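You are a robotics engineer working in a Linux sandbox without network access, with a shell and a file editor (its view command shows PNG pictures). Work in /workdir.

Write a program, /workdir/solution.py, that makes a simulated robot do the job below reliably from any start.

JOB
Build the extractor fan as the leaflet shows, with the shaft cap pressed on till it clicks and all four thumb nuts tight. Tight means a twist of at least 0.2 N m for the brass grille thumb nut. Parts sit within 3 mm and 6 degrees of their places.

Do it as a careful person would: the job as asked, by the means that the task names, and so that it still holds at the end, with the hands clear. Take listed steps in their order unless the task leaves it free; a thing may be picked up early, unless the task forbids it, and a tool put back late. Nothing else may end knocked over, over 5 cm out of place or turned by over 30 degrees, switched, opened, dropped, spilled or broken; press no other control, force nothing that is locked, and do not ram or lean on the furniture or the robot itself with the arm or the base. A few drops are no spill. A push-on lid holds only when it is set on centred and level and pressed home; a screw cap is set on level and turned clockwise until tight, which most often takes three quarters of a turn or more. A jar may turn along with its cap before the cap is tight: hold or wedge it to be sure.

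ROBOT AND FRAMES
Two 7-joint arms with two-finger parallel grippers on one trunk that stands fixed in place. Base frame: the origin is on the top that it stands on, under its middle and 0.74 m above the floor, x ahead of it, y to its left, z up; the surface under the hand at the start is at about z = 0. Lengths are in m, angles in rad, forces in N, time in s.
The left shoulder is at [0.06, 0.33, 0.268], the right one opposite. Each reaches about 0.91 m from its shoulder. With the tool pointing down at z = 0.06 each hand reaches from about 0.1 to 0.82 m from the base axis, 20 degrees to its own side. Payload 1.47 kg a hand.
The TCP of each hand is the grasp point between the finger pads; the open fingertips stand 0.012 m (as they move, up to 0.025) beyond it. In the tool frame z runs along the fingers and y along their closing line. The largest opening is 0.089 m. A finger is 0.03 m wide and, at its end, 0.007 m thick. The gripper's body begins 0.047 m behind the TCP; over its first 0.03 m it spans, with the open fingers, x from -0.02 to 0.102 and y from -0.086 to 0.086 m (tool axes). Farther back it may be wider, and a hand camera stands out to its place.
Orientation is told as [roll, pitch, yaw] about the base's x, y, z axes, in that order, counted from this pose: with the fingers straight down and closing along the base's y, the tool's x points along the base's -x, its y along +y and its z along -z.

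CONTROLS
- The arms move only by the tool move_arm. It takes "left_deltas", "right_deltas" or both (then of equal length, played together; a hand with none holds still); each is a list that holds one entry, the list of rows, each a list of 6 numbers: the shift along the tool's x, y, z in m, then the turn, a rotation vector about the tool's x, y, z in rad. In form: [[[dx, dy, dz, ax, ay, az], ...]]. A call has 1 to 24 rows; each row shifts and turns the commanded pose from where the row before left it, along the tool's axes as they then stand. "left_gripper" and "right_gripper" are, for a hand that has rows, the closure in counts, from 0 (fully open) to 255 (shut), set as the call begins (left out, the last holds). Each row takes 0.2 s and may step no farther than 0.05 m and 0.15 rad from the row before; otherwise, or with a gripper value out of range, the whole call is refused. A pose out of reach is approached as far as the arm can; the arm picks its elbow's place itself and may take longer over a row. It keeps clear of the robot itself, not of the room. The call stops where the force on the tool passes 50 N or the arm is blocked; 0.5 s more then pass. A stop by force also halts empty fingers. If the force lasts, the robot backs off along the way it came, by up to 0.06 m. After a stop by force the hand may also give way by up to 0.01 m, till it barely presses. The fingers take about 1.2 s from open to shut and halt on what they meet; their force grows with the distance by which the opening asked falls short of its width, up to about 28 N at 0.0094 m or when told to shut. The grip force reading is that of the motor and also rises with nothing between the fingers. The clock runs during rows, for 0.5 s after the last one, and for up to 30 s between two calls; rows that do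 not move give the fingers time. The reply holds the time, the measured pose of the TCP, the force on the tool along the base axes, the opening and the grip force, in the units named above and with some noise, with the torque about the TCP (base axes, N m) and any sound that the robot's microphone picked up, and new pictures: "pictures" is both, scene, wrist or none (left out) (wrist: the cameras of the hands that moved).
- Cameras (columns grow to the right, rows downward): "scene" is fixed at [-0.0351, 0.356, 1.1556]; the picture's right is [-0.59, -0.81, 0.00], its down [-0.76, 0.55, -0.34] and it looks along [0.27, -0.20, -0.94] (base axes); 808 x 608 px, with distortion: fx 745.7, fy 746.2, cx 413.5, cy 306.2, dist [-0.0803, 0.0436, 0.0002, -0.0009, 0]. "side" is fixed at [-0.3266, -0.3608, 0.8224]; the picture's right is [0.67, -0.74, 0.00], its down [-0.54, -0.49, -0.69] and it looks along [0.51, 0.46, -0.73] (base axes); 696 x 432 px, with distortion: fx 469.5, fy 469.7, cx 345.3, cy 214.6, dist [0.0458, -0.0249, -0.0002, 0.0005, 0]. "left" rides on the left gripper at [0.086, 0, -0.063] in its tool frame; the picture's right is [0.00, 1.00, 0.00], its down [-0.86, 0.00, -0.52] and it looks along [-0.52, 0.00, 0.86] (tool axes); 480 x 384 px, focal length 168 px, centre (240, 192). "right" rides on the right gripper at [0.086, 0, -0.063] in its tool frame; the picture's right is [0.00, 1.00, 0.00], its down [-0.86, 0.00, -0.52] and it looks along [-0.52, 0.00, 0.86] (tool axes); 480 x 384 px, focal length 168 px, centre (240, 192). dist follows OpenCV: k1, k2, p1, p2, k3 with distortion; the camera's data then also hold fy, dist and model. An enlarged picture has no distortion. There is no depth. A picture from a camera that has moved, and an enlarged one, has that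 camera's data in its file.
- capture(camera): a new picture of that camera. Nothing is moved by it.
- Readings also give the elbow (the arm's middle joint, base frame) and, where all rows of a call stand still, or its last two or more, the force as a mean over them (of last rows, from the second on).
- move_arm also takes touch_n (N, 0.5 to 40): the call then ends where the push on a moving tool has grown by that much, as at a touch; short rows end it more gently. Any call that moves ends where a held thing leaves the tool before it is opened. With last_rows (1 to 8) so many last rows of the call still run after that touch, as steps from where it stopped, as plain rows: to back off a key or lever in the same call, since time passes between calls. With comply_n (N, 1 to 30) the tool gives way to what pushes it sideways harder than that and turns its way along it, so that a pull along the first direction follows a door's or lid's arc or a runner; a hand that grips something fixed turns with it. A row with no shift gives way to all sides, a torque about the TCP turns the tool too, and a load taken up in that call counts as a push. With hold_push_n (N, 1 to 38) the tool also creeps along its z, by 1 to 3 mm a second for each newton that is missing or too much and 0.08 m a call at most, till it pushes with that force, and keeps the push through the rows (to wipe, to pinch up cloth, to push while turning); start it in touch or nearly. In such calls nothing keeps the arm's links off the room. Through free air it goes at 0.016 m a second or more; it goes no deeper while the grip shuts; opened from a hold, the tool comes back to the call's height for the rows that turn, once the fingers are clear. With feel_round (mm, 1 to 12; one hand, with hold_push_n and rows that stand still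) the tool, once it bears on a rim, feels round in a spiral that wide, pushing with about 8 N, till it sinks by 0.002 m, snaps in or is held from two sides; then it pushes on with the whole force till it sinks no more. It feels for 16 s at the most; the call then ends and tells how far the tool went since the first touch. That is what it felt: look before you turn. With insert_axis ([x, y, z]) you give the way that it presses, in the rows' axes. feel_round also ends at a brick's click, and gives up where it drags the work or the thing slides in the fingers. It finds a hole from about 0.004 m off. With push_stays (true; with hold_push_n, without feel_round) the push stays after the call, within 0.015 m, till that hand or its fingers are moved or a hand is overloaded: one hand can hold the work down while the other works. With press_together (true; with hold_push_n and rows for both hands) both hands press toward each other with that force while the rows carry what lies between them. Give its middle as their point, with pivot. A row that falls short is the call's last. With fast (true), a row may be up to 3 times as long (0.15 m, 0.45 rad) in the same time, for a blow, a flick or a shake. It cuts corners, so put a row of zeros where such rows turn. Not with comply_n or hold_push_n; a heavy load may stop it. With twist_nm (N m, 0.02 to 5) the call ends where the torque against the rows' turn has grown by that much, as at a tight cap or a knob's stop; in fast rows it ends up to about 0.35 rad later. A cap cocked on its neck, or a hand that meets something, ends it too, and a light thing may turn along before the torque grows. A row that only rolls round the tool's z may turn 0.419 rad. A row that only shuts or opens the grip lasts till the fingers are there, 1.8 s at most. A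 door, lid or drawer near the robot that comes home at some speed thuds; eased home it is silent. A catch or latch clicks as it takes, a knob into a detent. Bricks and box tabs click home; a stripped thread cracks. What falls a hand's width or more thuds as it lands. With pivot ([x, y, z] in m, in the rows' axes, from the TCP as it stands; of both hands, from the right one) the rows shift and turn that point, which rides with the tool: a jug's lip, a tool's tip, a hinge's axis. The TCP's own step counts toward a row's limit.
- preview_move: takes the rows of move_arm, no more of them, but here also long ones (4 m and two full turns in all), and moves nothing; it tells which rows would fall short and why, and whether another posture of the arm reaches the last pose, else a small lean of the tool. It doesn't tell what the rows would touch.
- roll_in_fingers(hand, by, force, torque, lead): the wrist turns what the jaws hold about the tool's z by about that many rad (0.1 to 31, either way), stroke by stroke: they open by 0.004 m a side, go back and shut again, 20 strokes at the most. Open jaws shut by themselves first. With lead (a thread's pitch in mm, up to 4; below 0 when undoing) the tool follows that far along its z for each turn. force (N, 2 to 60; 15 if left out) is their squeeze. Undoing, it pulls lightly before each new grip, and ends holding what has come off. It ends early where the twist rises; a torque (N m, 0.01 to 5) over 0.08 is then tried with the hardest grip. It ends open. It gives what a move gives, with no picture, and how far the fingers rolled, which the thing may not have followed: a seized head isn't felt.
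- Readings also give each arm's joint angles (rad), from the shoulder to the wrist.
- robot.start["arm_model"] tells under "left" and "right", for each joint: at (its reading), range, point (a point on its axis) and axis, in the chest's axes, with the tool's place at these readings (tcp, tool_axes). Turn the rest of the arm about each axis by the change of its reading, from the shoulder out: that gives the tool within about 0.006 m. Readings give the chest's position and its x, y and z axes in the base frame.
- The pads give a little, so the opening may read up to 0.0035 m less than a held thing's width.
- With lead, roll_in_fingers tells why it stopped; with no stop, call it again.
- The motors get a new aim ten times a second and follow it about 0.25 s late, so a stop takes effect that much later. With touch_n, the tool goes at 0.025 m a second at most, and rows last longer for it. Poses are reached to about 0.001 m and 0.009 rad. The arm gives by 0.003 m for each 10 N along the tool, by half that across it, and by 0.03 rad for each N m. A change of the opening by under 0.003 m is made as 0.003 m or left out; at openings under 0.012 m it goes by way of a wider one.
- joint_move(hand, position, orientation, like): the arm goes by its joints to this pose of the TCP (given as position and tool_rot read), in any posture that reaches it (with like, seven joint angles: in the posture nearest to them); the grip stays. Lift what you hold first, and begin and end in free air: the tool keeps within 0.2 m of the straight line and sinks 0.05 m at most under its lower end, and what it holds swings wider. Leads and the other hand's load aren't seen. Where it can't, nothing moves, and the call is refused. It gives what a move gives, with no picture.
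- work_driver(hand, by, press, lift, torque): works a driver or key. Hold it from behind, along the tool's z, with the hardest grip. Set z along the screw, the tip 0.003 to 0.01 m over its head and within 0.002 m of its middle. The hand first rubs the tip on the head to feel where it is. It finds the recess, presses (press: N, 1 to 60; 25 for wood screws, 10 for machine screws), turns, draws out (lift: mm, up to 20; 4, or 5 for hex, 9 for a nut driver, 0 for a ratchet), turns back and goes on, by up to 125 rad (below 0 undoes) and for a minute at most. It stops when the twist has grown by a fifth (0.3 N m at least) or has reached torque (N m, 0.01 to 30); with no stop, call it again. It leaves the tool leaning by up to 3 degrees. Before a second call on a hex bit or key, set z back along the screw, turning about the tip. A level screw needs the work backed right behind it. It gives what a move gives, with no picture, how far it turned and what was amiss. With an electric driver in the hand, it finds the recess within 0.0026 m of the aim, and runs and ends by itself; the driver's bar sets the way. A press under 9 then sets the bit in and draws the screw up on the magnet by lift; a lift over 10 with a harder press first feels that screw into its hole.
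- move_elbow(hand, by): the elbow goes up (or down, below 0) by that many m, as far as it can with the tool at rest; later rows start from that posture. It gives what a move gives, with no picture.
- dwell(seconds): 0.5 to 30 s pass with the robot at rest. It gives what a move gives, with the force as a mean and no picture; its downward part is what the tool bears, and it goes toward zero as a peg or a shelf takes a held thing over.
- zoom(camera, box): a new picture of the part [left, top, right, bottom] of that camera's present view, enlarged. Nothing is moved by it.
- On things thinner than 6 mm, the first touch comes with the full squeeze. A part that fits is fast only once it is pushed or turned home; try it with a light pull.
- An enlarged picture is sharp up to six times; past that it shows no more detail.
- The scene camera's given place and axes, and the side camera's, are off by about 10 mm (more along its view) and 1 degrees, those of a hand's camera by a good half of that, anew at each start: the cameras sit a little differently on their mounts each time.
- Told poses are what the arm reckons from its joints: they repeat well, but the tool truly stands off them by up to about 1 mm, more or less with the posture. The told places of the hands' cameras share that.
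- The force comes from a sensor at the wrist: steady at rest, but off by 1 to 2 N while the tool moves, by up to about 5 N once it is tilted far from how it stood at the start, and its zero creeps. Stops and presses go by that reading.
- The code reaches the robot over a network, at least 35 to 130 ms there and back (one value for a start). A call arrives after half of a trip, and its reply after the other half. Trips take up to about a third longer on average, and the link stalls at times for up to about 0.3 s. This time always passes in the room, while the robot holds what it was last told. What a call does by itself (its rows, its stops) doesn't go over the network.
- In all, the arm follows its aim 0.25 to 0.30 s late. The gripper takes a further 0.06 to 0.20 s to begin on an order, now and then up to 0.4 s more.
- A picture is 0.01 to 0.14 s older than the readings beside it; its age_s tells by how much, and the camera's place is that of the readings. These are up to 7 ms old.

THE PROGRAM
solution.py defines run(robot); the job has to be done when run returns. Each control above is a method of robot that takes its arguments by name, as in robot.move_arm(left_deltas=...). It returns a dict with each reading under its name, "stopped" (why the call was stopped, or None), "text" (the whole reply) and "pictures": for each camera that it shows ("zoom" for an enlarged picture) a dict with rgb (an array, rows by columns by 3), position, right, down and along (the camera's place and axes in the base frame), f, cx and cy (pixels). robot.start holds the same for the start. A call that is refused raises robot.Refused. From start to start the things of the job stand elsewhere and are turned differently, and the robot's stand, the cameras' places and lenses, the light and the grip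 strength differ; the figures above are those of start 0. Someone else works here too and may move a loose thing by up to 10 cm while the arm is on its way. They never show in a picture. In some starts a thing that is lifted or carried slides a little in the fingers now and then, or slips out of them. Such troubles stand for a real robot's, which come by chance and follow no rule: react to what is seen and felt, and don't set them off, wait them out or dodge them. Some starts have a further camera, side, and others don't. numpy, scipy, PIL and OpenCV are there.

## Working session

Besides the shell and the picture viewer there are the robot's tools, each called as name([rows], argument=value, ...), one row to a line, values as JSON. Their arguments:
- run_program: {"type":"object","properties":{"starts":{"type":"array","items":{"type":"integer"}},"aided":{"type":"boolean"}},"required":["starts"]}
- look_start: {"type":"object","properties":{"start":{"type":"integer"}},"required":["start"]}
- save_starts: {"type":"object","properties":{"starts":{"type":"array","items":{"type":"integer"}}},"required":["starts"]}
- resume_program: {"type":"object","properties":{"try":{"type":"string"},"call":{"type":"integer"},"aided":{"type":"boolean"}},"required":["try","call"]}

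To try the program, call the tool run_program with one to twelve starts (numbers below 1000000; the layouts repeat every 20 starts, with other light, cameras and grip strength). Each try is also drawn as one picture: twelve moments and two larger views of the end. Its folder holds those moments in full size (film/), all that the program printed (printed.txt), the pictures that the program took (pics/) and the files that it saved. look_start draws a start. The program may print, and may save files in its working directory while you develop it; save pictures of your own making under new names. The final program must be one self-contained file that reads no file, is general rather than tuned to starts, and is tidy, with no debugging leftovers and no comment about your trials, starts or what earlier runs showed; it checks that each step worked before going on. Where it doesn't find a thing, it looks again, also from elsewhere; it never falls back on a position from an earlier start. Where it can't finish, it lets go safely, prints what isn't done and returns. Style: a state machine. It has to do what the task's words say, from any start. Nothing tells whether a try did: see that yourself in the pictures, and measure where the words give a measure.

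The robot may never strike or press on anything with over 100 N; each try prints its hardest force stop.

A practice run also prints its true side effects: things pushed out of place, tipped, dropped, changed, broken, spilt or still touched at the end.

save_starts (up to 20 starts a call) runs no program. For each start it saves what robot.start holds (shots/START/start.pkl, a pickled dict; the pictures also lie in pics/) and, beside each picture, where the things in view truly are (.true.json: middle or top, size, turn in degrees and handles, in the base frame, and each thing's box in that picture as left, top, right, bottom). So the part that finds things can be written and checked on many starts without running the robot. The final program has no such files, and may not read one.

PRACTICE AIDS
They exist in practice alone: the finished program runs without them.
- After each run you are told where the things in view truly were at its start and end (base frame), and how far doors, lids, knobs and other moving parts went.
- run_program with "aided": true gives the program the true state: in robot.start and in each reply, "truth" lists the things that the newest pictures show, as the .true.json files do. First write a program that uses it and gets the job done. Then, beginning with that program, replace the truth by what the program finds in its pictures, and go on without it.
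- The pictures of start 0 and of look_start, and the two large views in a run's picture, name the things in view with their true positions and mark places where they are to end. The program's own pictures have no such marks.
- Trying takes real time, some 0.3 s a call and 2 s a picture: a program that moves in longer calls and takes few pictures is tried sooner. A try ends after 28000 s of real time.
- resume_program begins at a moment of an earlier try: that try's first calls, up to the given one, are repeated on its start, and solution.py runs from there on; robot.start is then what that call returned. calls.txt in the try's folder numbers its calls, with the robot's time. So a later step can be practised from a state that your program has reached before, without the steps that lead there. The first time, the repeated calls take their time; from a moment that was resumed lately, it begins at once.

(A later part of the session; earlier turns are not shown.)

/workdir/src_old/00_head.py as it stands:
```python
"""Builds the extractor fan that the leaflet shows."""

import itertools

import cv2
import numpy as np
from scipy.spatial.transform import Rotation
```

View /workdir/v/a.png

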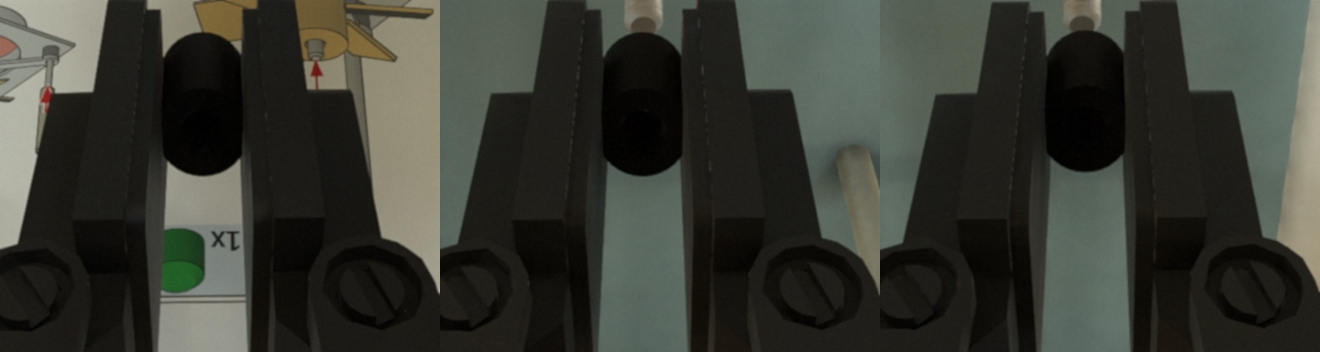

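```bash
cd /workdir && wc -l src/*.py && cat src/00_head.py src/10_geometry.py src/20_parts.py
```

```text
   21 src/00_head.py
  297 src/10_geometry.py
  117 src/20_parts.py
  193 src/30_vision.py
  173 src/35_find.py
  320 src/40_arm.py
  259 src/45_cell.py
  123 src/47_scout.py
  258 src/48_plan.py
  372 src/50_job.py
 2133 total
"""Builds the extractor fan that the leaflet shows.

The hand cameras are calibrated on the fan's frame, the bench is searched for the parts, and a
state machine (class Job) then picks, fits and checks them one by one in the leaflet's order.
Lengths are in m, angles in rad, forces in N. A part's origin is the middle of its underside.
"""

import copy
import enum
import functools
import heapq
import itertools
from collections import namedtuple
from dataclasses import dataclass

import cv2
import numpy as np
from numpy.lib.stride_tricks import sliding_window_view
from scipy.optimize import least_squares
from scipy.spatial.distance import cdist
from scipy.spatial.transform import Rotation
# ---------------------------------------------------------------- geometry

X, Y, Z = np.eye(3)
TOOL_DOWN = np.diag([-1.0, 1.0, -1.0])
norm = np.linalg.norm


def vec(*v):
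    return np.array(v, float)


def unit(v):
    return v / np.maximum(norm(v, axis=-1, keepdims=True), 1e-12)


def flat(v):
    return v * (1, 1, 0)


def heading(a):
    return vec(np.cos(a), np.sin(a), 0)


def angle(a, b):
    return float(np.arccos(np.clip(unit(a) @ unit(b), -1, 1)))


def wrap(a, period=2 * np.pi):
    return (a + period / 2) % period - period / 2


def around(count):
    return np.arange(count) * 2 * np.pi / count


def turn(v):
    """The rotation matrix of a rotation vector."""
    return cv2.Rodrigues(np.asarray(v, float))[0]


def turn_of(R):
    """The rotation vector of a rotation matrix."""
    return Rotation.from_matrix(R).as_rotvec()


def tipping(a, b):
    """The rotation vector of the shortest turn from direction a to direction b."""
    axis = np.cross(a, b)
    if norm(axis) < 1e-9:
        axis = np.cross(a, X if abs(a[0]) < 0.9 else Y)
    return unit(axis) * angle(a, b)


class Pose:
    """A place p and axes R (columns)."""

    def __init__(self, p=(0, 0, 0), R=np.eye(3)):
        self.p, self.R = np.array(p, float), np.array(R, float)

    def __matmul__(self, other):
        return Pose(self.out(other.p), self.R @ other.R)

    def inv(self):
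        return Pose(-self.p @ self.R, self.R.T)

    def out(self, points):
        return np.asarray(points, float) @ self.R.T + self.p

    def into(self, points):
        return (np.asarray(points, float) - self.p) @ self.R

    def shifted(self, d):
        return Pose(self.p + d, self.R)

    def turned(self, v, about=None):
        about = self.p if about is None else about
        return Pose(about + turn(v) @ (self.p - about), turn(v) @ self.R)

    def towards(self, other, share):
        step = turn_of(other.R @ self.R.T)
        return Pose(self.p + share * (other.p - self.p), turn(share * step) @ self.R)

    def turn_to(self, other):
        return float(norm(turn_of(self.R.T @ other.R)))

    @property
    def axis(self):
        return self.R[:, 2]

    @property
    def yaw(self):
        return float(np.arctan2(self.R[1, 0], self.R[0, 0]))

    @property
    def tilt(self):
        return angle(self.axis, Z)


def upright(p, yaw=0.0):
    return Pose(p, turn(Z * yaw))


def pointing_down(yaw, pitch=0.0):
    """Tool axes with the fingers down; a positive pitch lifts the camera's side."""
    return turn(Z * yaw) @ turn(Y * pitch) @ TOOL_DOWN


# ---------------------------------------------------------------- solids
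# Each solid gives its edges as seen from an eye (rows of point and tangent), tells which
# points it hides from that eye, and gives the distance of points from it.

def ring(centre, r, step, u=X, v=Y):
    a = around(int(np.clip(2 * np.pi * r / step, 12, 160)))[:, None]
    return np.hstack([centre + r * (np.cos(a) * u + np.sin(a) * v), np.cos(a) * v - np.sin(a) * u])


def line(a, b, step):
    n = int(min(norm(b - a) / step, 60))
    t = ((np.arange(n) + 0.5) / max(n, 1))[:, None]
    return np.hstack([a + t * (b - a), np.tile(unit(b - a), (n, 1))])


def crossing(o, d, r):
    """The range of t over which o + t d lies within r of the origin; empty if it never does."""
    a = (d ** 2).sum(-1) + 1e-15
    b = (d * o).sum(-1) / a
    half = np.sqrt(np.maximum(b * b - ((o ** 2).sum(-1) - r ** 2) / a, 0))
    return np.maximum(-b - half, 0), np.minimum(half - b, 1)


def beyond(excess):
    """The signed distance from a solid, given how far a point lies past each of its bounds."""
    return norm(np.maximum(excess, 0), axis=-1) + np.minimum(excess.max(-1), 0)


class Cylinder:
    def __init__(self, diameter, z0, z1, at=(0, 0), rims=(True, True)):
        self.r, self.ends, self.rims = diameter / 2, vec(z0, z1), list(rims)
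        self.c = vec(at[0], at[1], 0)
        self.points = np.vstack([ring(self.c + Z * z, self.r, 0.004)[:, :3] for z in self.ends])

    def edges(self, eye, step):
        found = [ring(self.c + Z * z, self.r, step) for z in self.ends[self.rims]]
        d = flat(eye - self.c)
        for sign in (-1, 1) if norm(d) > 1.05 * self.r else ():
            a = np.arctan2(d[1], d[0]) + sign * np.arccos(self.r / norm(d))
            foot = self.c + self.r * heading(a)
            found.append(line(foot + Z * self.ends[0], foot + Z * self.ends[1], step))
        return found

    def hides(self, eye, points, grow):
        o, d = eye - self.c, points - eye
        first, last = crossing(o[:2], d[:, :2], self.r + grow)
        t = (self.ends + (-grow, grow) - o[2])[:, None] / (d[:, 2] + 1e-15)
        return np.maximum(first, t.min(0)) < np.minimum(last, t.max(0))

    def distance(self, points):
        radial = norm((points - self.c)[:, :2], axis=1) - self.r
        axial = np.maximum(self.ends[0] - points[:, 2], points[:, 2] - self.ends[1])
        return beyond(np.stack([radial, axial], 1))


class Box:
    def __init__(self, low, high, frame=Pose()):
        self.ends, self.frame = np.sort([low, high], axis=0), frame
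        corners = frame.out(list(itertools.product(*self.ends.T)))
        self.lines = [(corners[i], corners[i | bit]) for i in range(8) for bit in (1, 2, 4)
                      if not i & bit]
        self.points = np.vstack([corners] + [e[:, :3] for e in self.edges(None, 0.006)])

    def edges(self, eye, step):
        return [line(a, b, step) for a, b in self.lines]

    def hides(self, eye, points, grow):
        d = (points - eye) @ self.frame.R + 1e-15
        t = (self.ends + [[-grow], [grow]] - self.frame.into(eye))[:, None] / d
        return np.maximum(t.min(0).max(1), 0) < np.minimum(t.max(0).min(1), 1)

    def distance(self, points):
        local = self.frame.into(points)
        return beyond(np.maximum(self.ends[0] - local, local - self.ends[1]))


class Dome:
    """A flattened ball on the part's axis."""

    def __init__(self, diameter, z, rise):
        self.c, self.size = Z * z, vec(diameter / 2, diameter / 2, rise)
        self.points = vec(self.c + Z * rise)

    def edges(self, eye, step):
        o = (eye - self.c) / self.size
        axes = turn(tipping(Z, o)).T
        rim = ring(o / (o @ o), np.sqrt(1 - 1 / (o @ o)), step / self.size[0], axes[0], axes[1])
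        return [np.hstack([self.c + rim[:, :3] * self.size, unit(rim[:, 3:] * self.size)])]

    def hides(self, eye, points, grow):
        size = self.size + grow
        return np.less(*crossing((eye - self.c) / size, (points - eye) / size, 1))

    def distance(self, points):
        d = points - self.c
        return norm(d, axis=1) * (1 - 1 / (norm(d / self.size, axis=1) + 1e-9))


class Mouth:
    """The rim of a hole: an edge that hides nothing."""

    def __init__(self, diameter, z, at=(0, 0)):
        self.c, self.r = vec(at[0], at[1], z), diameter / 2
        self.points = np.zeros((0, 3))

    def edges(self, eye, step):
        return [ring(self.c, self.r, step)]

    def hides(self, eye, points, grow):
        return np.zeros(len(points), bool)

    def distance(self, points):
        return np.ones(len(points))


class Balls:
    def __init__(self, centres, radii):
        self.centres, self.radii = centres, radii
        self.points = np.vstack([centres + radii[:, None] * d for d in (X, Y, Z, -X, -Y, -Z)])

    def hides(self, eye, points, grow):
        o = (eye - self.centres)[:, None]
        return np.less(*crossing(o, points - eye, self.radii[:, None] + grow)).any(0)

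    def distance(self, points):
        return (cdist(points, self.centres) - self.radii).min(1)


class Shape:
    """Solids that form one rigid body."""

    def __init__(self, *solids):
        self.solids = solids
        self.points = np.vstack([s.points for s in solids])
        self.centre = (self.points.min(0) + self.points.max(0)) / 2
        self.radius = norm(self.points - self.centre, axis=1).max()

    def edges(self, eye, step):
        return np.vstack([e for s in self.solids for e in s.edges(eye, step)])

    def hides(self, eye, points, grow=0.0):
        return np.any([s.hides(eye, points, grow) for s in self.solids], axis=0)

    def distance(self, points):
        return np.min([s.distance(points) for s in self.solids], axis=0)


class Thing:
    """A shape at a pose; kind is set if it is one of the fan's parts."""

    def __init__(self, shape, pose=Pose(), kind=None):
        self.shape, self.pose, self.kind = shape, pose, kind
        self.middle = pose.out(shape.centre)

    def at(self, pose):
        return Thing(self.shape, pose, self.kind)

    def points(self):
        return self.pose.out(self.shape.points)

    @property
    def foot(self):
        return self.points[:, 2].min()

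    def hides(self, eye, points, grow=0.0):
        """Which of the points it hides from the eye."""
        hidden = np.less(*crossing(eye - self.middle, points - eye, self.shape.radius + grow))
        if hidden.any():
            into = self.pose.into
            hidden[hidden] = self.shape.hides(into(eye), into(points[hidden]), grow)
        return hidden

    def room(self, points, radii=0.0, enough=0.03):
        """The distance to the nearest of some points or balls, or enough if it is more."""
        radii = np.broadcast_to(radii, len(points))
        near = norm(points - self.middle, axis=1) < self.shape.radius + radii + enough
        if not near.any():
            return enough
        return min(enough, (self.shape.distance(self.pose.into(points[near])) - radii[near]).min())

    def gap(self, other, enough=0.03):
        """The distance to another thing, or enough if it is more."""
        if norm(self.middle - other.middle) > self.shape.radius + other.shape.radius + enough:
            return enough
        return min(self.room(other.points, 0, enough), other.room(self.points, 0, enough))


def least_gap(things, others, enough=0.03):
    return min((a.gap(b, enough) for a in things for b in others), default=enough)
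# ---------------------------------------------------------------- the fan and the bench

STUDS = [vec(a, b, 0) * 0.058 for a, b in ((1, 1), (-1, -1), (-1, 1), (1, -1))]
MAT_TOP = 0.009
PLATE_TOP = 0.036       # this and all heights of the build count from the frame's underside
STUD_TIP = 0.142
SHAFT_TIP = 0.111
LEAD = 0.001            # of the studs' thread


@dataclass(eq=False)
class Kind:
    """One sort of part: its shape (main body first), its look, how it is held, where it goes."""

    name: str
    shape: Shape
    colour: str
    blot: float             # radius of its patch of colour
    score: float            # the share of its outline that a picture must bear out
    leans: tuple            # the leans in which it may be found lying
    width: float            # across the fingers
    tips: float             # height of the fingertips on the part, in a straight grip
    pinch: float            # height of the middle of what the pads bear on
    seat: float             # its height in the finished fan
    entry: float            # its height where it first meets what it slips on to
    short: float = 0.0      # how far above its seat it is let go
    sides: int = 0          # the ways in which it can be gripped and fitted; 0 if it is round
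    repeats: int = 0        # how often its look repeats in a turn; 0 if it is round
    count: int = 1
    squeeze: float = 0.0    # the opening that holds it; 0 is the full grip
    settles: float = 0.15   # the lean from which it falls back upright
    either_end: bool = False

    def at(self, pose):
        return Thing(self.shape, pose, self)

    def attitudes(self):
        """The ways in which it may lie, closely enough spaced for a fit to start from."""
        step = np.clip(0.007 / self.shape.radius, 0.12, 0.4)
        yaws = around(1 + int(2 * np.pi / self.repeats / step)) / self.repeats if self.repeats else [0]
        return [turn(lean * heading(towards)) @ turn(Z * yaw) for lean in self.leans
                for towards in around(1 + int(2 * np.pi * np.sin(lean) / step)) for yaw in yaws]


def spoke(a):
    return Pose(R=turn(Z * a))


def blade(a):
    return Box((0.011, -0.0103, -0.0005), (0.047, 0.0103, 0.0005),
               Pose(Z * 0.007, turn(Z * (a - np.pi / 2)) @ turn(X * 0.387)))


FRAME = Shape(
    Box((-0.075, -0.075, PLATE_TOP - 0.004), (0.075, 0.075, PLATE_TOP)), Mouth(0.102, PLATE_TOP),
    *[Cylinder(0.006, PLATE_TOP, STUD_TIP - 0.0012, s, (False, False)) for s in STUDS],
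    *[Mouth(0.0036, STUD_TIP, s) for s in STUDS])
FRAME_BULK = Shape(
    *[Box((0.051, -0.075, 0), (0.075, 0.075, PLATE_TOP), spoke(a)) for a in around(4)],
    *[Box((0.051, -0.02, 0), (0.07, 0.02, PLATE_TOP), spoke(a + np.pi / 4)) for a in around(4)],
    *[Box((0.07, -0.03, 0), (0.095, 0.03, 0.02), spoke(a)) for a in around(4)],
    *[Cylinder(0.006, PLATE_TOP, STUD_TIP, s) for s in STUDS])

ANY_LEAN = (0, 0.4, 0.8, 1.2, np.pi / 2, 2.2, np.pi)
FLAP = Kind(
    "flap", Shape(Cylinder(0.098, 0, 0.003), Box((-0.0058, -0.0166, 0.003), (0.0058, 0.0166, 0.0202))),
    "red", blot=0.045, score=0.66, leans=(0,), width=0.012, tips=0.006, pinch=0.014, seat=0.010,
    entry=PLATE_TOP, sides=2, repeats=2)
GROMMET = Kind(
    "grommet", Shape(Cylinder(0.016, 0, 0.012), Mouth(0.007, 0), Mouth(0.007, 0.012)),
    "black", blot=0.008, score=0.78, leans=ANY_LEAN[:5], width=0.016, tips=0.0025, pinch=0.006, seat=PLATE_TOP,
    entry=STUD_TIP, short=0.045, count=4, squeeze=0.0135, settles=0.45, either_end=True)
MOTOR = Kind(
    "motor", Shape(
        Cylinder(0.044, 0, 0.0366), Cylinder(0.038, 0.0366, 0.042, rims=(False, True)),
        Cylinder(0.006, 0.042, 0.0738, rims=(False, False)), Mouth(0.0036, 0.075),
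        *[Box((0.02, -0.0048, 0.012), (0.075, 0.0048, 0.016), spoke(a + np.pi / 4)) for a in around(4)],
        *[Cylinder(0.0172, 0.012, 0.016, s) for s in STUDS], *[Mouth(0.0087, 0.016, s) for s in STUDS]),
    "blue", blot=0.022, score=0.62, leans=(0, 0.22), width=0.044, tips=0.019, pinch=0.029, seat=PLATE_TOP,
    entry=STUD_TIP - 0.012, sides=4, repeats=4)
IMPELLER = Kind(
    "impeller", Shape(Cylinder(0.026, 0, 0.0262), Mouth(0.0078, 0), Mouth(0.0078, 0.0262),
                      *[blade(a) for a in around(7)]),
    "yellow", blot=0.038, score=0.7, leans=(0, np.pi), width=0.026, tips=0.016, pinch=0.021, seat=0.078,
    entry=SHAFT_TIP, short=0.024, repeats=7)
CAP = Kind(
    "cap", Shape(Cylinder(0.018, 0, 0.012), Dome(0.018, 0.012, 0.003), Mouth(0.007, 0)),
    "green", blot=0.009, score=0.74, leans=ANY_LEAN, width=0.018, tips=0.004, pinch=0.007, seat=0.105,
    entry=SHAFT_TIP, settles=0.4)
SLEEVE = Kind(
    "sleeve", Shape(Cylinder(0.013, 0, 0.072), Mouth(0.007, 0), Mouth(0.007, 0.072)),
    "cream", blot=0.007, score=0.78, leans=(0, np.pi / 2), width=0.013, tips=0.047, pinch=0.058, seat=0.052,
    entry=STUD_TIP, count=4, settles=0.0, either_end=True)
GRILLE = Kind(
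    "grille", Shape(Box((-0.075, -0.075, 0), (0.075, 0.075, 0.005)),
                    Box((-0.0168, -0.0168, 0.005), (0.0168, 0.0168, 0.0195)),
                    *[Mouth(0.0078, 0.005, s) for s in STUDS]),
    "white", blot=0.07, score=0.68, leans=(0,), width=0.034, tips=0.007, pinch=0.013, seat=0.124,
    entry=STUD_TIP, sides=4, repeats=4)
NUT = Kind(
    "nut", Shape(Cylinder(0.0254, 0.004, 0.014), Cylinder(0.014, 0, 0.004),
                 Mouth(0.007, 0), Mouth(0.0079, 0.014)),
    "yellow", blot=0.012, score=0.75, leans=ANY_LEAN, width=0.025, tips=0.004, pinch=0.009, seat=0.129,
    entry=STUD_TIP, short=0.006, count=4, settles=0.35)
LEAFLET_ORDER = (FLAP, GROMMET, MOTOR, IMPELLER, CAP, SLEEVE, GRILLE, NUT)
PRESS_FITS = (IMPELLER, CAP)
PEG = Shape(Cylinder(0.007, 0, 0.025))      # a sleeve stands on one

# The bench's fixtures, counted from the point of its top under the frame.
MAT = Box((-0.135, -0.39, -0.02), (0.195, 0.39, MAT_TOP))
TOP = Box((-0.405, -0.68, -0.04), (0.405, 0.68, 0))
WALLS = (Box((0.405, -1, -0.1), (0.7, 1, 1.5)), Box((-0.8, 0.695, -0.1), (0.5, 1, 1.5)),
         Box((-0.8, -1, -0.1), (0.5, -0.695, 1.5)))
LEAFLET = Box((0, -0.215, 0), (0.1, 0.215, 0.3), Pose(X * 0.21, turn(Y * 0.5)))
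MAST = Shape(Cylinder(0.095, 0, 0.08), Box((-0.11, -0.028, 0.07), (0.065, 0.028, 0.115)),
             Box((-0.02, -0.02, 0), (0.02, 0.02, 1.0), Pose((-0.012, 0, 0.11), turn(Y * -0.25))))
```

```bash
cd /workdir && cat src/30_vision.py
```

```text
# ---------------------------------------------------------------- pictures

class View:
    """A picture, the camera's pose, and what may stand in front of the things in it."""

    def __init__(self, picture, mount=Pose(), covers=(), gains=1.0):
        self.rgb = np.ascontiguousarray(picture["rgb"], np.uint8)
        axes = np.array([picture[k] for k in ("right", "down", "along")], float).T
        self.told = Pose(picture["position"], axes)
        self.camera = self.told @ mount
        self.f = vec(picture["f"], picture.get("fy", picture["f"]))
        self.centre = vec(picture["cx"], picture["cy"]) - 0.5
        self.dist = picture.get("dist")
        self.size = vec(self.rgb.shape[1], self.rgb.shape[0])
        self.covers = list(covers)
        self.tone = cv2.GaussianBlur((self.rgb * gains).astype(np.float32), (0, 0), 0.8)

    def without(self, uncover):
        """The same view, less the covers for which uncover holds."""
        view = copy.copy(self)
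        view.covers = [cover for cover in self.covers if not uncover(cover)]
        return view

    def project(self, points):
        c = self.camera.into(points)
        xy = c[..., :2] / np.maximum(c[..., 2:], 1e-4)
        if self.dist is not None:
            r2 = np.minimum((xy ** 2).sum(-1, keepdims=True), 2.5)
            xy = xy * (1 + self.dist[0] * r2 + self.dist[1] * r2 ** 2)
        return xy * self.f + self.centre

    def rays(self, uv):
        """The directions through pixels of a picture without distortion."""
        xy = (np.asarray(uv, float) - self.centre) / self.f
        return unit(np.insert(xy, 2, 1, axis=-1) @ self.camera.R.T)

    def on_level(self, uv, z):
        ray = self.rays(uv)
        return self.camera.p + ray * (z - self.camera.p[2]) / np.minimum(ray[..., 2:], -1e-3)

    def pixel(self, point):
        """The size of a pixel at that point, in m."""
        return max(self.camera.into(point)[2], 0.02) / self.f[0]

    def shows(self, points, margin=3):
        uv = self.project(points)
        seen = ((uv > margin) & (uv < self.size - 1 - margin)).all(-1)
        for cover in self.covers:
            seen[seen] = ~cover.hides(self.camera.p, points[seen], 0.0007)
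        return seen

    def share_shown(self, thing):
        return self.shows(thing.points[::1 + len(thing.points) // 150]).mean()

    def outline(self, thing, spacing=5, whole=False):
        """The edge points of a thing that should show, and their tangents (base frame)."""
        eye = thing.pose.into(self.camera.p)
        edges = thing.shape.edges(eye, spacing * self.pixel(thing.middle))
        towards = unit(eye - edges[:, :3])
        keep = ~thing.shape.hides(eye, edges[:, :3] + 0.0006 * towards, -0.0001)
        keep &= np.abs((towards * edges[:, 3:]).sum(1)) < 0.97
        points, tangents = thing.pose.out(edges[keep, :3]), edges[keep, 3:] @ thing.pose.R.T
        seen = slice(None) if whole else self.shows(points)
        return points[seen], tangents[seen]

    def find_edges(self, points, tangents, reach):
        """Looks across the outline for the likeliest edge within reach of each point.

        Gives the direction of each search, how far along it the edge lies, and its clearness.
        """
        uv = self.project(points)
        along = unit(self.project(points + 1e-4 * tangents) - uv)
        across = along[:, ::-1] * (1, -1)
        slant = np.stack([((self.project(points + 1e-4 * d) - uv) * across).sum(1) / 1e-4
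                          for d in (X, Y, Z)], 1)
        reach = max(reach / self.pixel(points.mean(0)), 2.0)
        step = max(0.5, reach / 14)
        offsets = np.arange(-reach - 2 * step, reach + 2.5 * step, step)
        at = uv[:, None] + across[:, None] * offsets[:, None]
        tone = sum(sample(self.tone, at + k * along[:, None]) for k in (-1.5, 0, 1.5)) / 3
        level = tone.mean((1, 2))[:, None] + 20
        slope = norm(np.gradient(tone, axis=1), axis=2) / level / min(step, 1.5)
        a, b, c = slope[:, :-2], slope[:, 1:-1], slope[:, 2:]
        clearness = np.where((b >= a) & (b > c), b ** 2 / (b ** 2 + 0.04 ** 2), 0)
        i, k = np.arange(len(uv)), (clearness * np.exp(-(offsets[1:-1] / reach) ** 2)).argmax(1)
        fine = 0.5 * (a - c)[i, k] / np.minimum((a - 2 * b + c)[i, k], -1e-9)
        found = offsets[k + 1] + step * np.clip(fine, -1, 1)
        return unit(slant), found / norm(slant, axis=1), clearness[i, k]


def sample(image, uv):
    uv = np.clip(uv, -10, 4000).astype(np.float32)
    return cv2.remap(image, uv[..., 0], uv[..., 1], cv2.INTER_LINEAR,
                     borderMode=cv2.BORDER_REPLICATE)


# ---------------------------------------------------------------- fitting shapes to pictures

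Fit = namedtuple("Fit", "thing score spread")
FRAME_SCORE = 0.73


def leeway(shift, swing, axes=np.eye(3)):
    """How far a pose may be off along and about these axes: its columns are such errors."""
    return np.kron(np.eye(2), axes) * np.r_[np.broadcast_to(shift, 3), np.broadcast_to(swing, 3)]


def fit_edges(views, guess, free, reach):
    """Moves a thing, within its leeway, till its outline lies on the edges in the views."""
    x, thing, pivot = np.zeros(6), guess, guess.middle
    for reach in np.r_[np.geomspace(reach, 0.0006, 6), 0.0005]:
        rows, offsets, weights, scales = [], [], [], []
        for view in views:
            points, tangents = view.outline(thing)
            if len(points) < 4:
                continue
            across, offset, clearness = view.find_edges(points, tangents, reach)
            pixel = view.pixel(pivot)
            rows.append(np.hstack([across, np.cross(points - thing.middle, across)]) @ free)
            offsets.append(offset)
            noise = np.hypot(0.5 * pixel, 0.0001 + reach / 8)
            weights.append(clearness * min(1, 60 / len(points)) / noise ** 2)
            scales.append(np.full(len(points), max(reach / 3, 0.7 * pixel)))
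        if not rows:
            return Fit(guess, 0.0, free @ free.T)
        J, offset, weight, scale = map(np.concatenate, (rows, offsets, weights, scales))
        step = np.zeros(6)
        for strictness in (0.3, 1, 1, 1):
            w = weight / (1 + ((offset - J @ step) / scale) ** 2) ** strictness
            spread = np.linalg.inv(J.T @ (J * w[:, None]) + np.eye(6))
            step = spread @ (J.T @ (w * offset) - x)
        x += step
        twist = free @ x
        thing = guess.at(guess.pose.turned(twist[3:], pivot).shifted(twist[:3]))
    return Fit(thing, edge_marks(views, thing).mean(), free @ spread @ free.T)


def edge_marks(views, thing):
    """For each point of a thing's outline, from 0 to 1, how well it lies on a clear edge."""
    marks = [np.zeros(1)]
    for view in views:
        points, tangents = view.outline(thing)
        if len(points) >= 4:
            near = np.hypot(0.00035, 0.9 * view.pixel(thing.middle))
            _, offset, clearness = view.find_edges(points, tangents, 1.5 * near)
            marks.append(np.sqrt(clearness) * np.exp(-0.5 * (offset / near) ** 2))
    return np.concatenate(marks)


def find_frame(view):
    """Searches a whole picture for the frame's plate and bore, and fits the best guesses."""
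    cell, level = 0.003, MAT_TOP + PLATE_TOP
    grid = np.stack(np.meshgrid(np.arange(0, 0.75, cell), np.arange(-0.6, 0.6, cell), [level],
                                indexing="ij"), -1)[:, :, 0]
    seen = view.shows(grid.reshape(-1, 3)).reshape(grid.shape[:2])
    grey = cv2.GaussianBlur(np.log(sample(view.tone, view.project(grid)).sum(2) + 30), (0, 0), 1.3)
    dx, dy = np.gradient(grey)
    lie = (dx + 1j * dy) ** 2 / (dx ** 2 + dy ** 2 + 0.04 ** 2) * seen
    guesses = []
    for yaw in np.radians(np.arange(-40, 50, 10)):
        edges = np.vstack([e for solid in FRAME.solids[:2] for e in solid.edges(None, cell)])
        edges = edges[edges[:, 2] > PLATE_TOP - 0.001].reshape(-1, 3) @ turn(Z * yaw).T
        stencil = np.zeros((75, 75), complex)
        stencil[tuple(np.round(edges[::2, :2].T / cell).astype(int) + 37)] = \
            -(edges[1::2, 0] + 1j * edges[1::2, 1]) ** 2
        match = sum(cv2.filter2D(part(lie), -1, part(stencil)) for part in (np.real, np.imag))
        for peak in np.argwhere(match == cv2.dilate(match, np.ones((21, 21)))):
            guesses.append((match[tuple(peak)], grid[tuple(peak)] - Z * PLATE_TOP, yaw))
    guesses.sort(key=lambda guess: -guess[0])
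    fits = [fit_edges([view], Thing(FRAME, upright(p, yaw)), leeway(0.015, (0.02, 0.02, 0.1)), 0.007)
            for _, p, yaw in guesses[:6]]
    return max(fits, key=lambda fit: fit.score * min(1, view.share_shown(fit.thing) / 0.7))


def calibrate(sightings, mount):
    """The camera's true mount and the frame's pose, from (view, fit of the frame) pairs."""
    slack = leeway(0.0004, 0.0015) ** 2
    first = sightings[0][1].thing.pose

    def unpack(x):
        return mount @ Pose(x[:3], turn(x[3:6])), upright((x[6], x[7], MAT_TOP), x[8])

    def misses(x):
        mounted, frame = unpack(x)
        found = [x[:6] / 0.02]
        for view, fit in sightings:
            seen = fit.thing.at(view.camera @ (view.told @ mounted).inv() @ frame)
            miss = np.r_[seen.middle - fit.thing.middle, turn_of(seen.pose.R @ fit.thing.pose.R.T)]
            found.append(np.linalg.solve(np.linalg.cholesky(fit.spread + slack), miss))
        return np.concatenate(found)

    result = least_squares(misses, np.r_[np.zeros(6), first.p[:2], first.yaw], loss="soft_l1")
    return (*unpack(result.x), float(np.sqrt(np.mean(result.fun ** 2))))
```

```bash
cd /workdir && cat src/35_find.py
```

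```text
# ---------------------------------------------------------------- finding parts in pictures

COLOUR_SHARE = 0.45


class Patch:
    """A square of a picture, redrawn to scale on the level of its centre."""

    def __init__(self, view, centre, cell, half_width):
        self.eye, self.centre, self.cell = view.camera.p, centre, cell
        self.half = int(half_width / cell)
        steps = np.arange(-self.half, self.half + 1) * cell
        self.points = centre + np.stack(np.meshgrid(steps, steps, [0], indexing="ij"), -1)[:, :, 0]
        self.seen = view.shows(self.points.reshape(-1, 3)).reshape(self.points.shape[:2])
        blur, uv = 0.4 * cell / view.pixel(centre), view.project(self.points)
        self.log = np.log(sample(cv2.GaussianBlur(view.tone, (0, 0), blur), uv) + 4)
        self.glare = sample(view.rgb, uv)[..., :2].min(2) > 235

    @classmethod
    def of_part(cls, view, middle, kind):
        radius = kind.shape.radius
        return cls(view, middle, min(radius / 16, 0.004), radius + min(2 * radius, 0.08))

    def cells(self, points):
        rays = points - self.eye
        on_level = self.eye + rays * (self.centre[2] - self.eye[2]) / np.minimum(rays[:, 2:], -1e-3)
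        return np.clip((on_level - self.centre)[:, :2] / self.cell + self.half, 0, 2 * self.half)

    def behind(self, thing, grow=0.0):
        """The cells that lie within a thing's silhouette."""
        far = 3 * self.points.reshape(-1, 3) - 2 * self.eye
        return thing.hides(self.eye, far, grow).reshape(self.seen.shape)

    def ridges(self, image, width):
        """By how much the spots and streaks narrower than width stand out of an image."""
        disc = cv2.getStructuringElement(cv2.MORPH_ELLIPSE, (int(width / self.cell) | 1,) * 2)
        return cv2.morphologyEx(image, cv2.MORPH_TOPHAT, disc)

    def colour(self, name):
        """The cells that have a part's colour; the mat counts as grey."""
        red, blue = self.log[..., 0] - self.log[..., 1], self.log[..., 2] - self.log[..., 1]
        light, warm = self.log.mean(2), red - blue
        if name == "red":
            found = red + 0.6 * blue > 0.25
        elif name == "yellow":
            found = (blue < -0.3) & (red > -0.1) & (red + 0.6 * blue < 0.25) | self.glare
        elif name == "green":
            found = (red < -0.25) & (blue < -0.15)
        elif name == "black":
            dim = np.minimum(light, np.percentile(light[self.seen], 35) if self.seen.any() else 0)
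            found = (self.ridges(-dim, 0.028) > 0.22) & (np.abs(red) < 0.2) & (blue > -0.1)
        elif name == "blue":
            found = blue + 0.1 * np.minimum(self.ridges(-light, 0.075), 0.8) > 0.12
        elif name == "cream":
            found = ((self.ridges(warm, 0.024) + 0.5 * self.ridges(light, 0.024) > 0.15)
                     & (warm > 0.08) & (blue > -0.3) & (red < 0.3))
        else:
            found = (self.ridges(light, 0.05) > 0.15) & (np.abs(warm) < 0.17)
        return found & self.seen

    def grain(self):
        """The edges as complex numbers: twice the direction across them, and their clearness."""
        dx, dy = np.gradient(cv2.GaussianBlur(self.log, (0, 0), 0.9), axis=(0, 1))
        return ((dx + 1j * dy) ** 2).sum(2) / ((dx ** 2 + dy ** 2).sum(2) + 0.003) * self.seen

    def colour_share(self, thing):
        """How much more of a part's colour lies on its main body than round it."""
        def share(cells):
            return (colour & cells).sum() / max((self.seen & cells).sum(), 1)

        colour, blot, pose = self.colour(thing.kind.colour), thing.kind.blot, thing.pose
        outside = [self.behind(thing, 0.5 * blot)]
        if thing.kind is SLEEVE and pose.tilt > 0.8:
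            outside += [self.behind(thing.at(pose.shifted(d * pose.axis))) for d in (-0.02, 0.02)]
        body = self.behind(Thing(Shape(thing.shape.solids[0]), pose), -0.001)
        return share(body) - max(map(share, outside & ~self.behind(thing, 0.15 * blot)))

    def seeds(self, kind, free):
        """The points among the free cells where a part's colour gathers, the likeliest first."""
        colour = (self.colour(kind.colour) & free).astype(np.float32)
        share = cv2.GaussianBlur(colour, (0, 0), 0.7 * kind.blot / self.cell)
        around_it = cv2.dilate(share, np.ones((int(3 * kind.blot / self.cell) | 1,) * 2))
        peaks = (share >= around_it) & (share > 0.3)
        seeds = []
        for point in self.points[peaks][np.argsort(-share[peaks])]:
            if all(norm(point - seed) > 2 * kind.blot for seed in seeds):
                seeds.append(point)
        return seeds


def likely_poses(view, kind, seed):
    """Slides a part's outline about a seed, in every attitude; gives the best matches first.

    The seed's height is that of the surface on which the part is taken to lie.
    """
    uv = view.project(seed)
    patch = Patch.of_part(view, view.on_level(uv, seed[2] + kind.shape.centre[2]), kind)
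    slide = 18
    grain, colour = (sliding_window_view(np.pad(image, slide), (2 * slide + 1,) * 2)
                     for image in (patch.grain(), patch.colour(kind.colour)))
    body = kind.shape.solids[0].points
    body = 0.7 * body + 0.3 * body.mean(0)
    spacing = 2 * patch.cell / view.pixel(patch.centre)
    matches = []
    for attitude in kind.attitudes:
        thing = kind.at(Pose(R=attitude))
        middle = view.on_level(uv, seed[2] + thing.middle[2] - thing.foot)
        thing = kind.at(Pose(middle - thing.middle, attitude))
        points, tangents = view.outline(thing, spacing, whole=True)
        at, inside = patch.cells(points), patch.cells(thing.pose.out(body))
        along = unit(patch.cells(points + 1e-4 * tangents) - at) @ (1, -1j)
        match = (np.tensordot(-along ** 2, grain[tuple(at.round().astype(int).T)], 1).real / len(at)
                 + 0.5 * colour[tuple(inside.round().astype(int).T)].mean(0))
        shift = np.array(np.unravel_index(match.argmax(), match.shape)) - slide
        matches.append((match.max(), thing.at(thing.pose.shifted(np.r_[shift * patch.cell, 0]))))
    return [thing for _, thing in sorted(matches, key=lambda match: -match[0])]


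def fit_part(view, guess, off):
    """Fits a part that may be off by about so much across the line of sight."""
    sight = turn(tipping(Z, view.camera.p - guess.middle))
    swing = min(2 * off / guess.shape.radius, 0.2)
    return fit_edges([view], guess, leeway((off, off, 0.008), swing, sight), off)


def is_there(view, fit):
    thing = fit.thing
    return (fit.score > thing.kind.score and view.share_shown(thing) > 0.6 and
            Patch.of_part(view, thing.middle, thing.kind).colour_share(thing) > COLOUR_SHARE)


def recognise(view, kind, seed):
    """The fit of the part of that kind which lies at a seed, or None."""
    seed = view.on_level(view.project(likely_poses(view, kind, seed)[0].middle), seed[2])
    guesses = likely_poses(view, kind, seed)
    standing = [guess for guess in guesses[4:] if guess.pose.tilt < 0.01][:1]
    fits = []
    for batch in (guesses[:4] + standing, guesses[4:28 if kind.shape.radius < 0.02 else 8]):
        fits += [fit_part(view, guess, min(kind.shape.radius / 7, 0.008)) for guess in batch]
        best = max(fits, key=lambda fit: (edge_marks([view], fit.thing) - 0.55).sum())
        if best.score < 0.5 or best.score > 0.88 and best.thing.pose.tilt < 0.1:
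            break
    return best if is_there(view, best) else None


def set_straight(view, fit, supports, levels):
    """A fitted part, stood upright on one of the levels if the picture allows that."""
    thing = fit.thing
    if thing.kind.either_end and thing.pose.tilt > np.pi / 2:
        thing = thing.at(thing.pose.turned(np.pi * thing.pose.R[:, 0], thing.middle))
    for level in sorted(levels, key=lambda z: abs(z - thing.foot)):
        if thing.pose.tilt > 0.35 or abs(level - thing.foot) > 0.012:
            break
        middle = view.on_level(view.project(thing.middle), level + thing.shape.centre[2])
        stood = thing.at(upright(middle - thing.shape.centre, thing.pose.yaw))
        stood, score, _ = fit_edges([view], stood, leeway((0.002, 0.002, 0), (0, 0, 0.05)), 0.002)
        if score > fit.score - 0.08 and abs(least_gap([stood], supports)) < 0.0015:
            return stood
    return thing


def fit_held(view, held, tool):
    """The fit of a part between the fingers, where it may have slid, or None."""
    best = fit_edges([view], held, leeway((0.0008, 0.0003, 0.0008), (0.01, 0.03, 0.04), tool.R), 0.002)
    if best.score < held.kind.score:
        pinch = held.pose.out(Z * held.kind.pinch)
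        free = leeway((0.003, 0.0005, 0.003), (0.02, 0.15, 0.1), tool.R)
        for x, z, swing in itertools.product((-0.005, 0, 0.005), (-0.005, 0, 0.005), (-0.3, 0, 0.3)):
            slid = held.pose.turned(swing * tool.R[:, 1], pinch).shifted(tool.R @ (x, 0, z))
            fit = fit_edges([view], held.at(slid), free, 0.003)
            if fit.score - 0.03 > best.score:
                best = fit
    return best if best.score > held.kind.score - 0.15 else None
```

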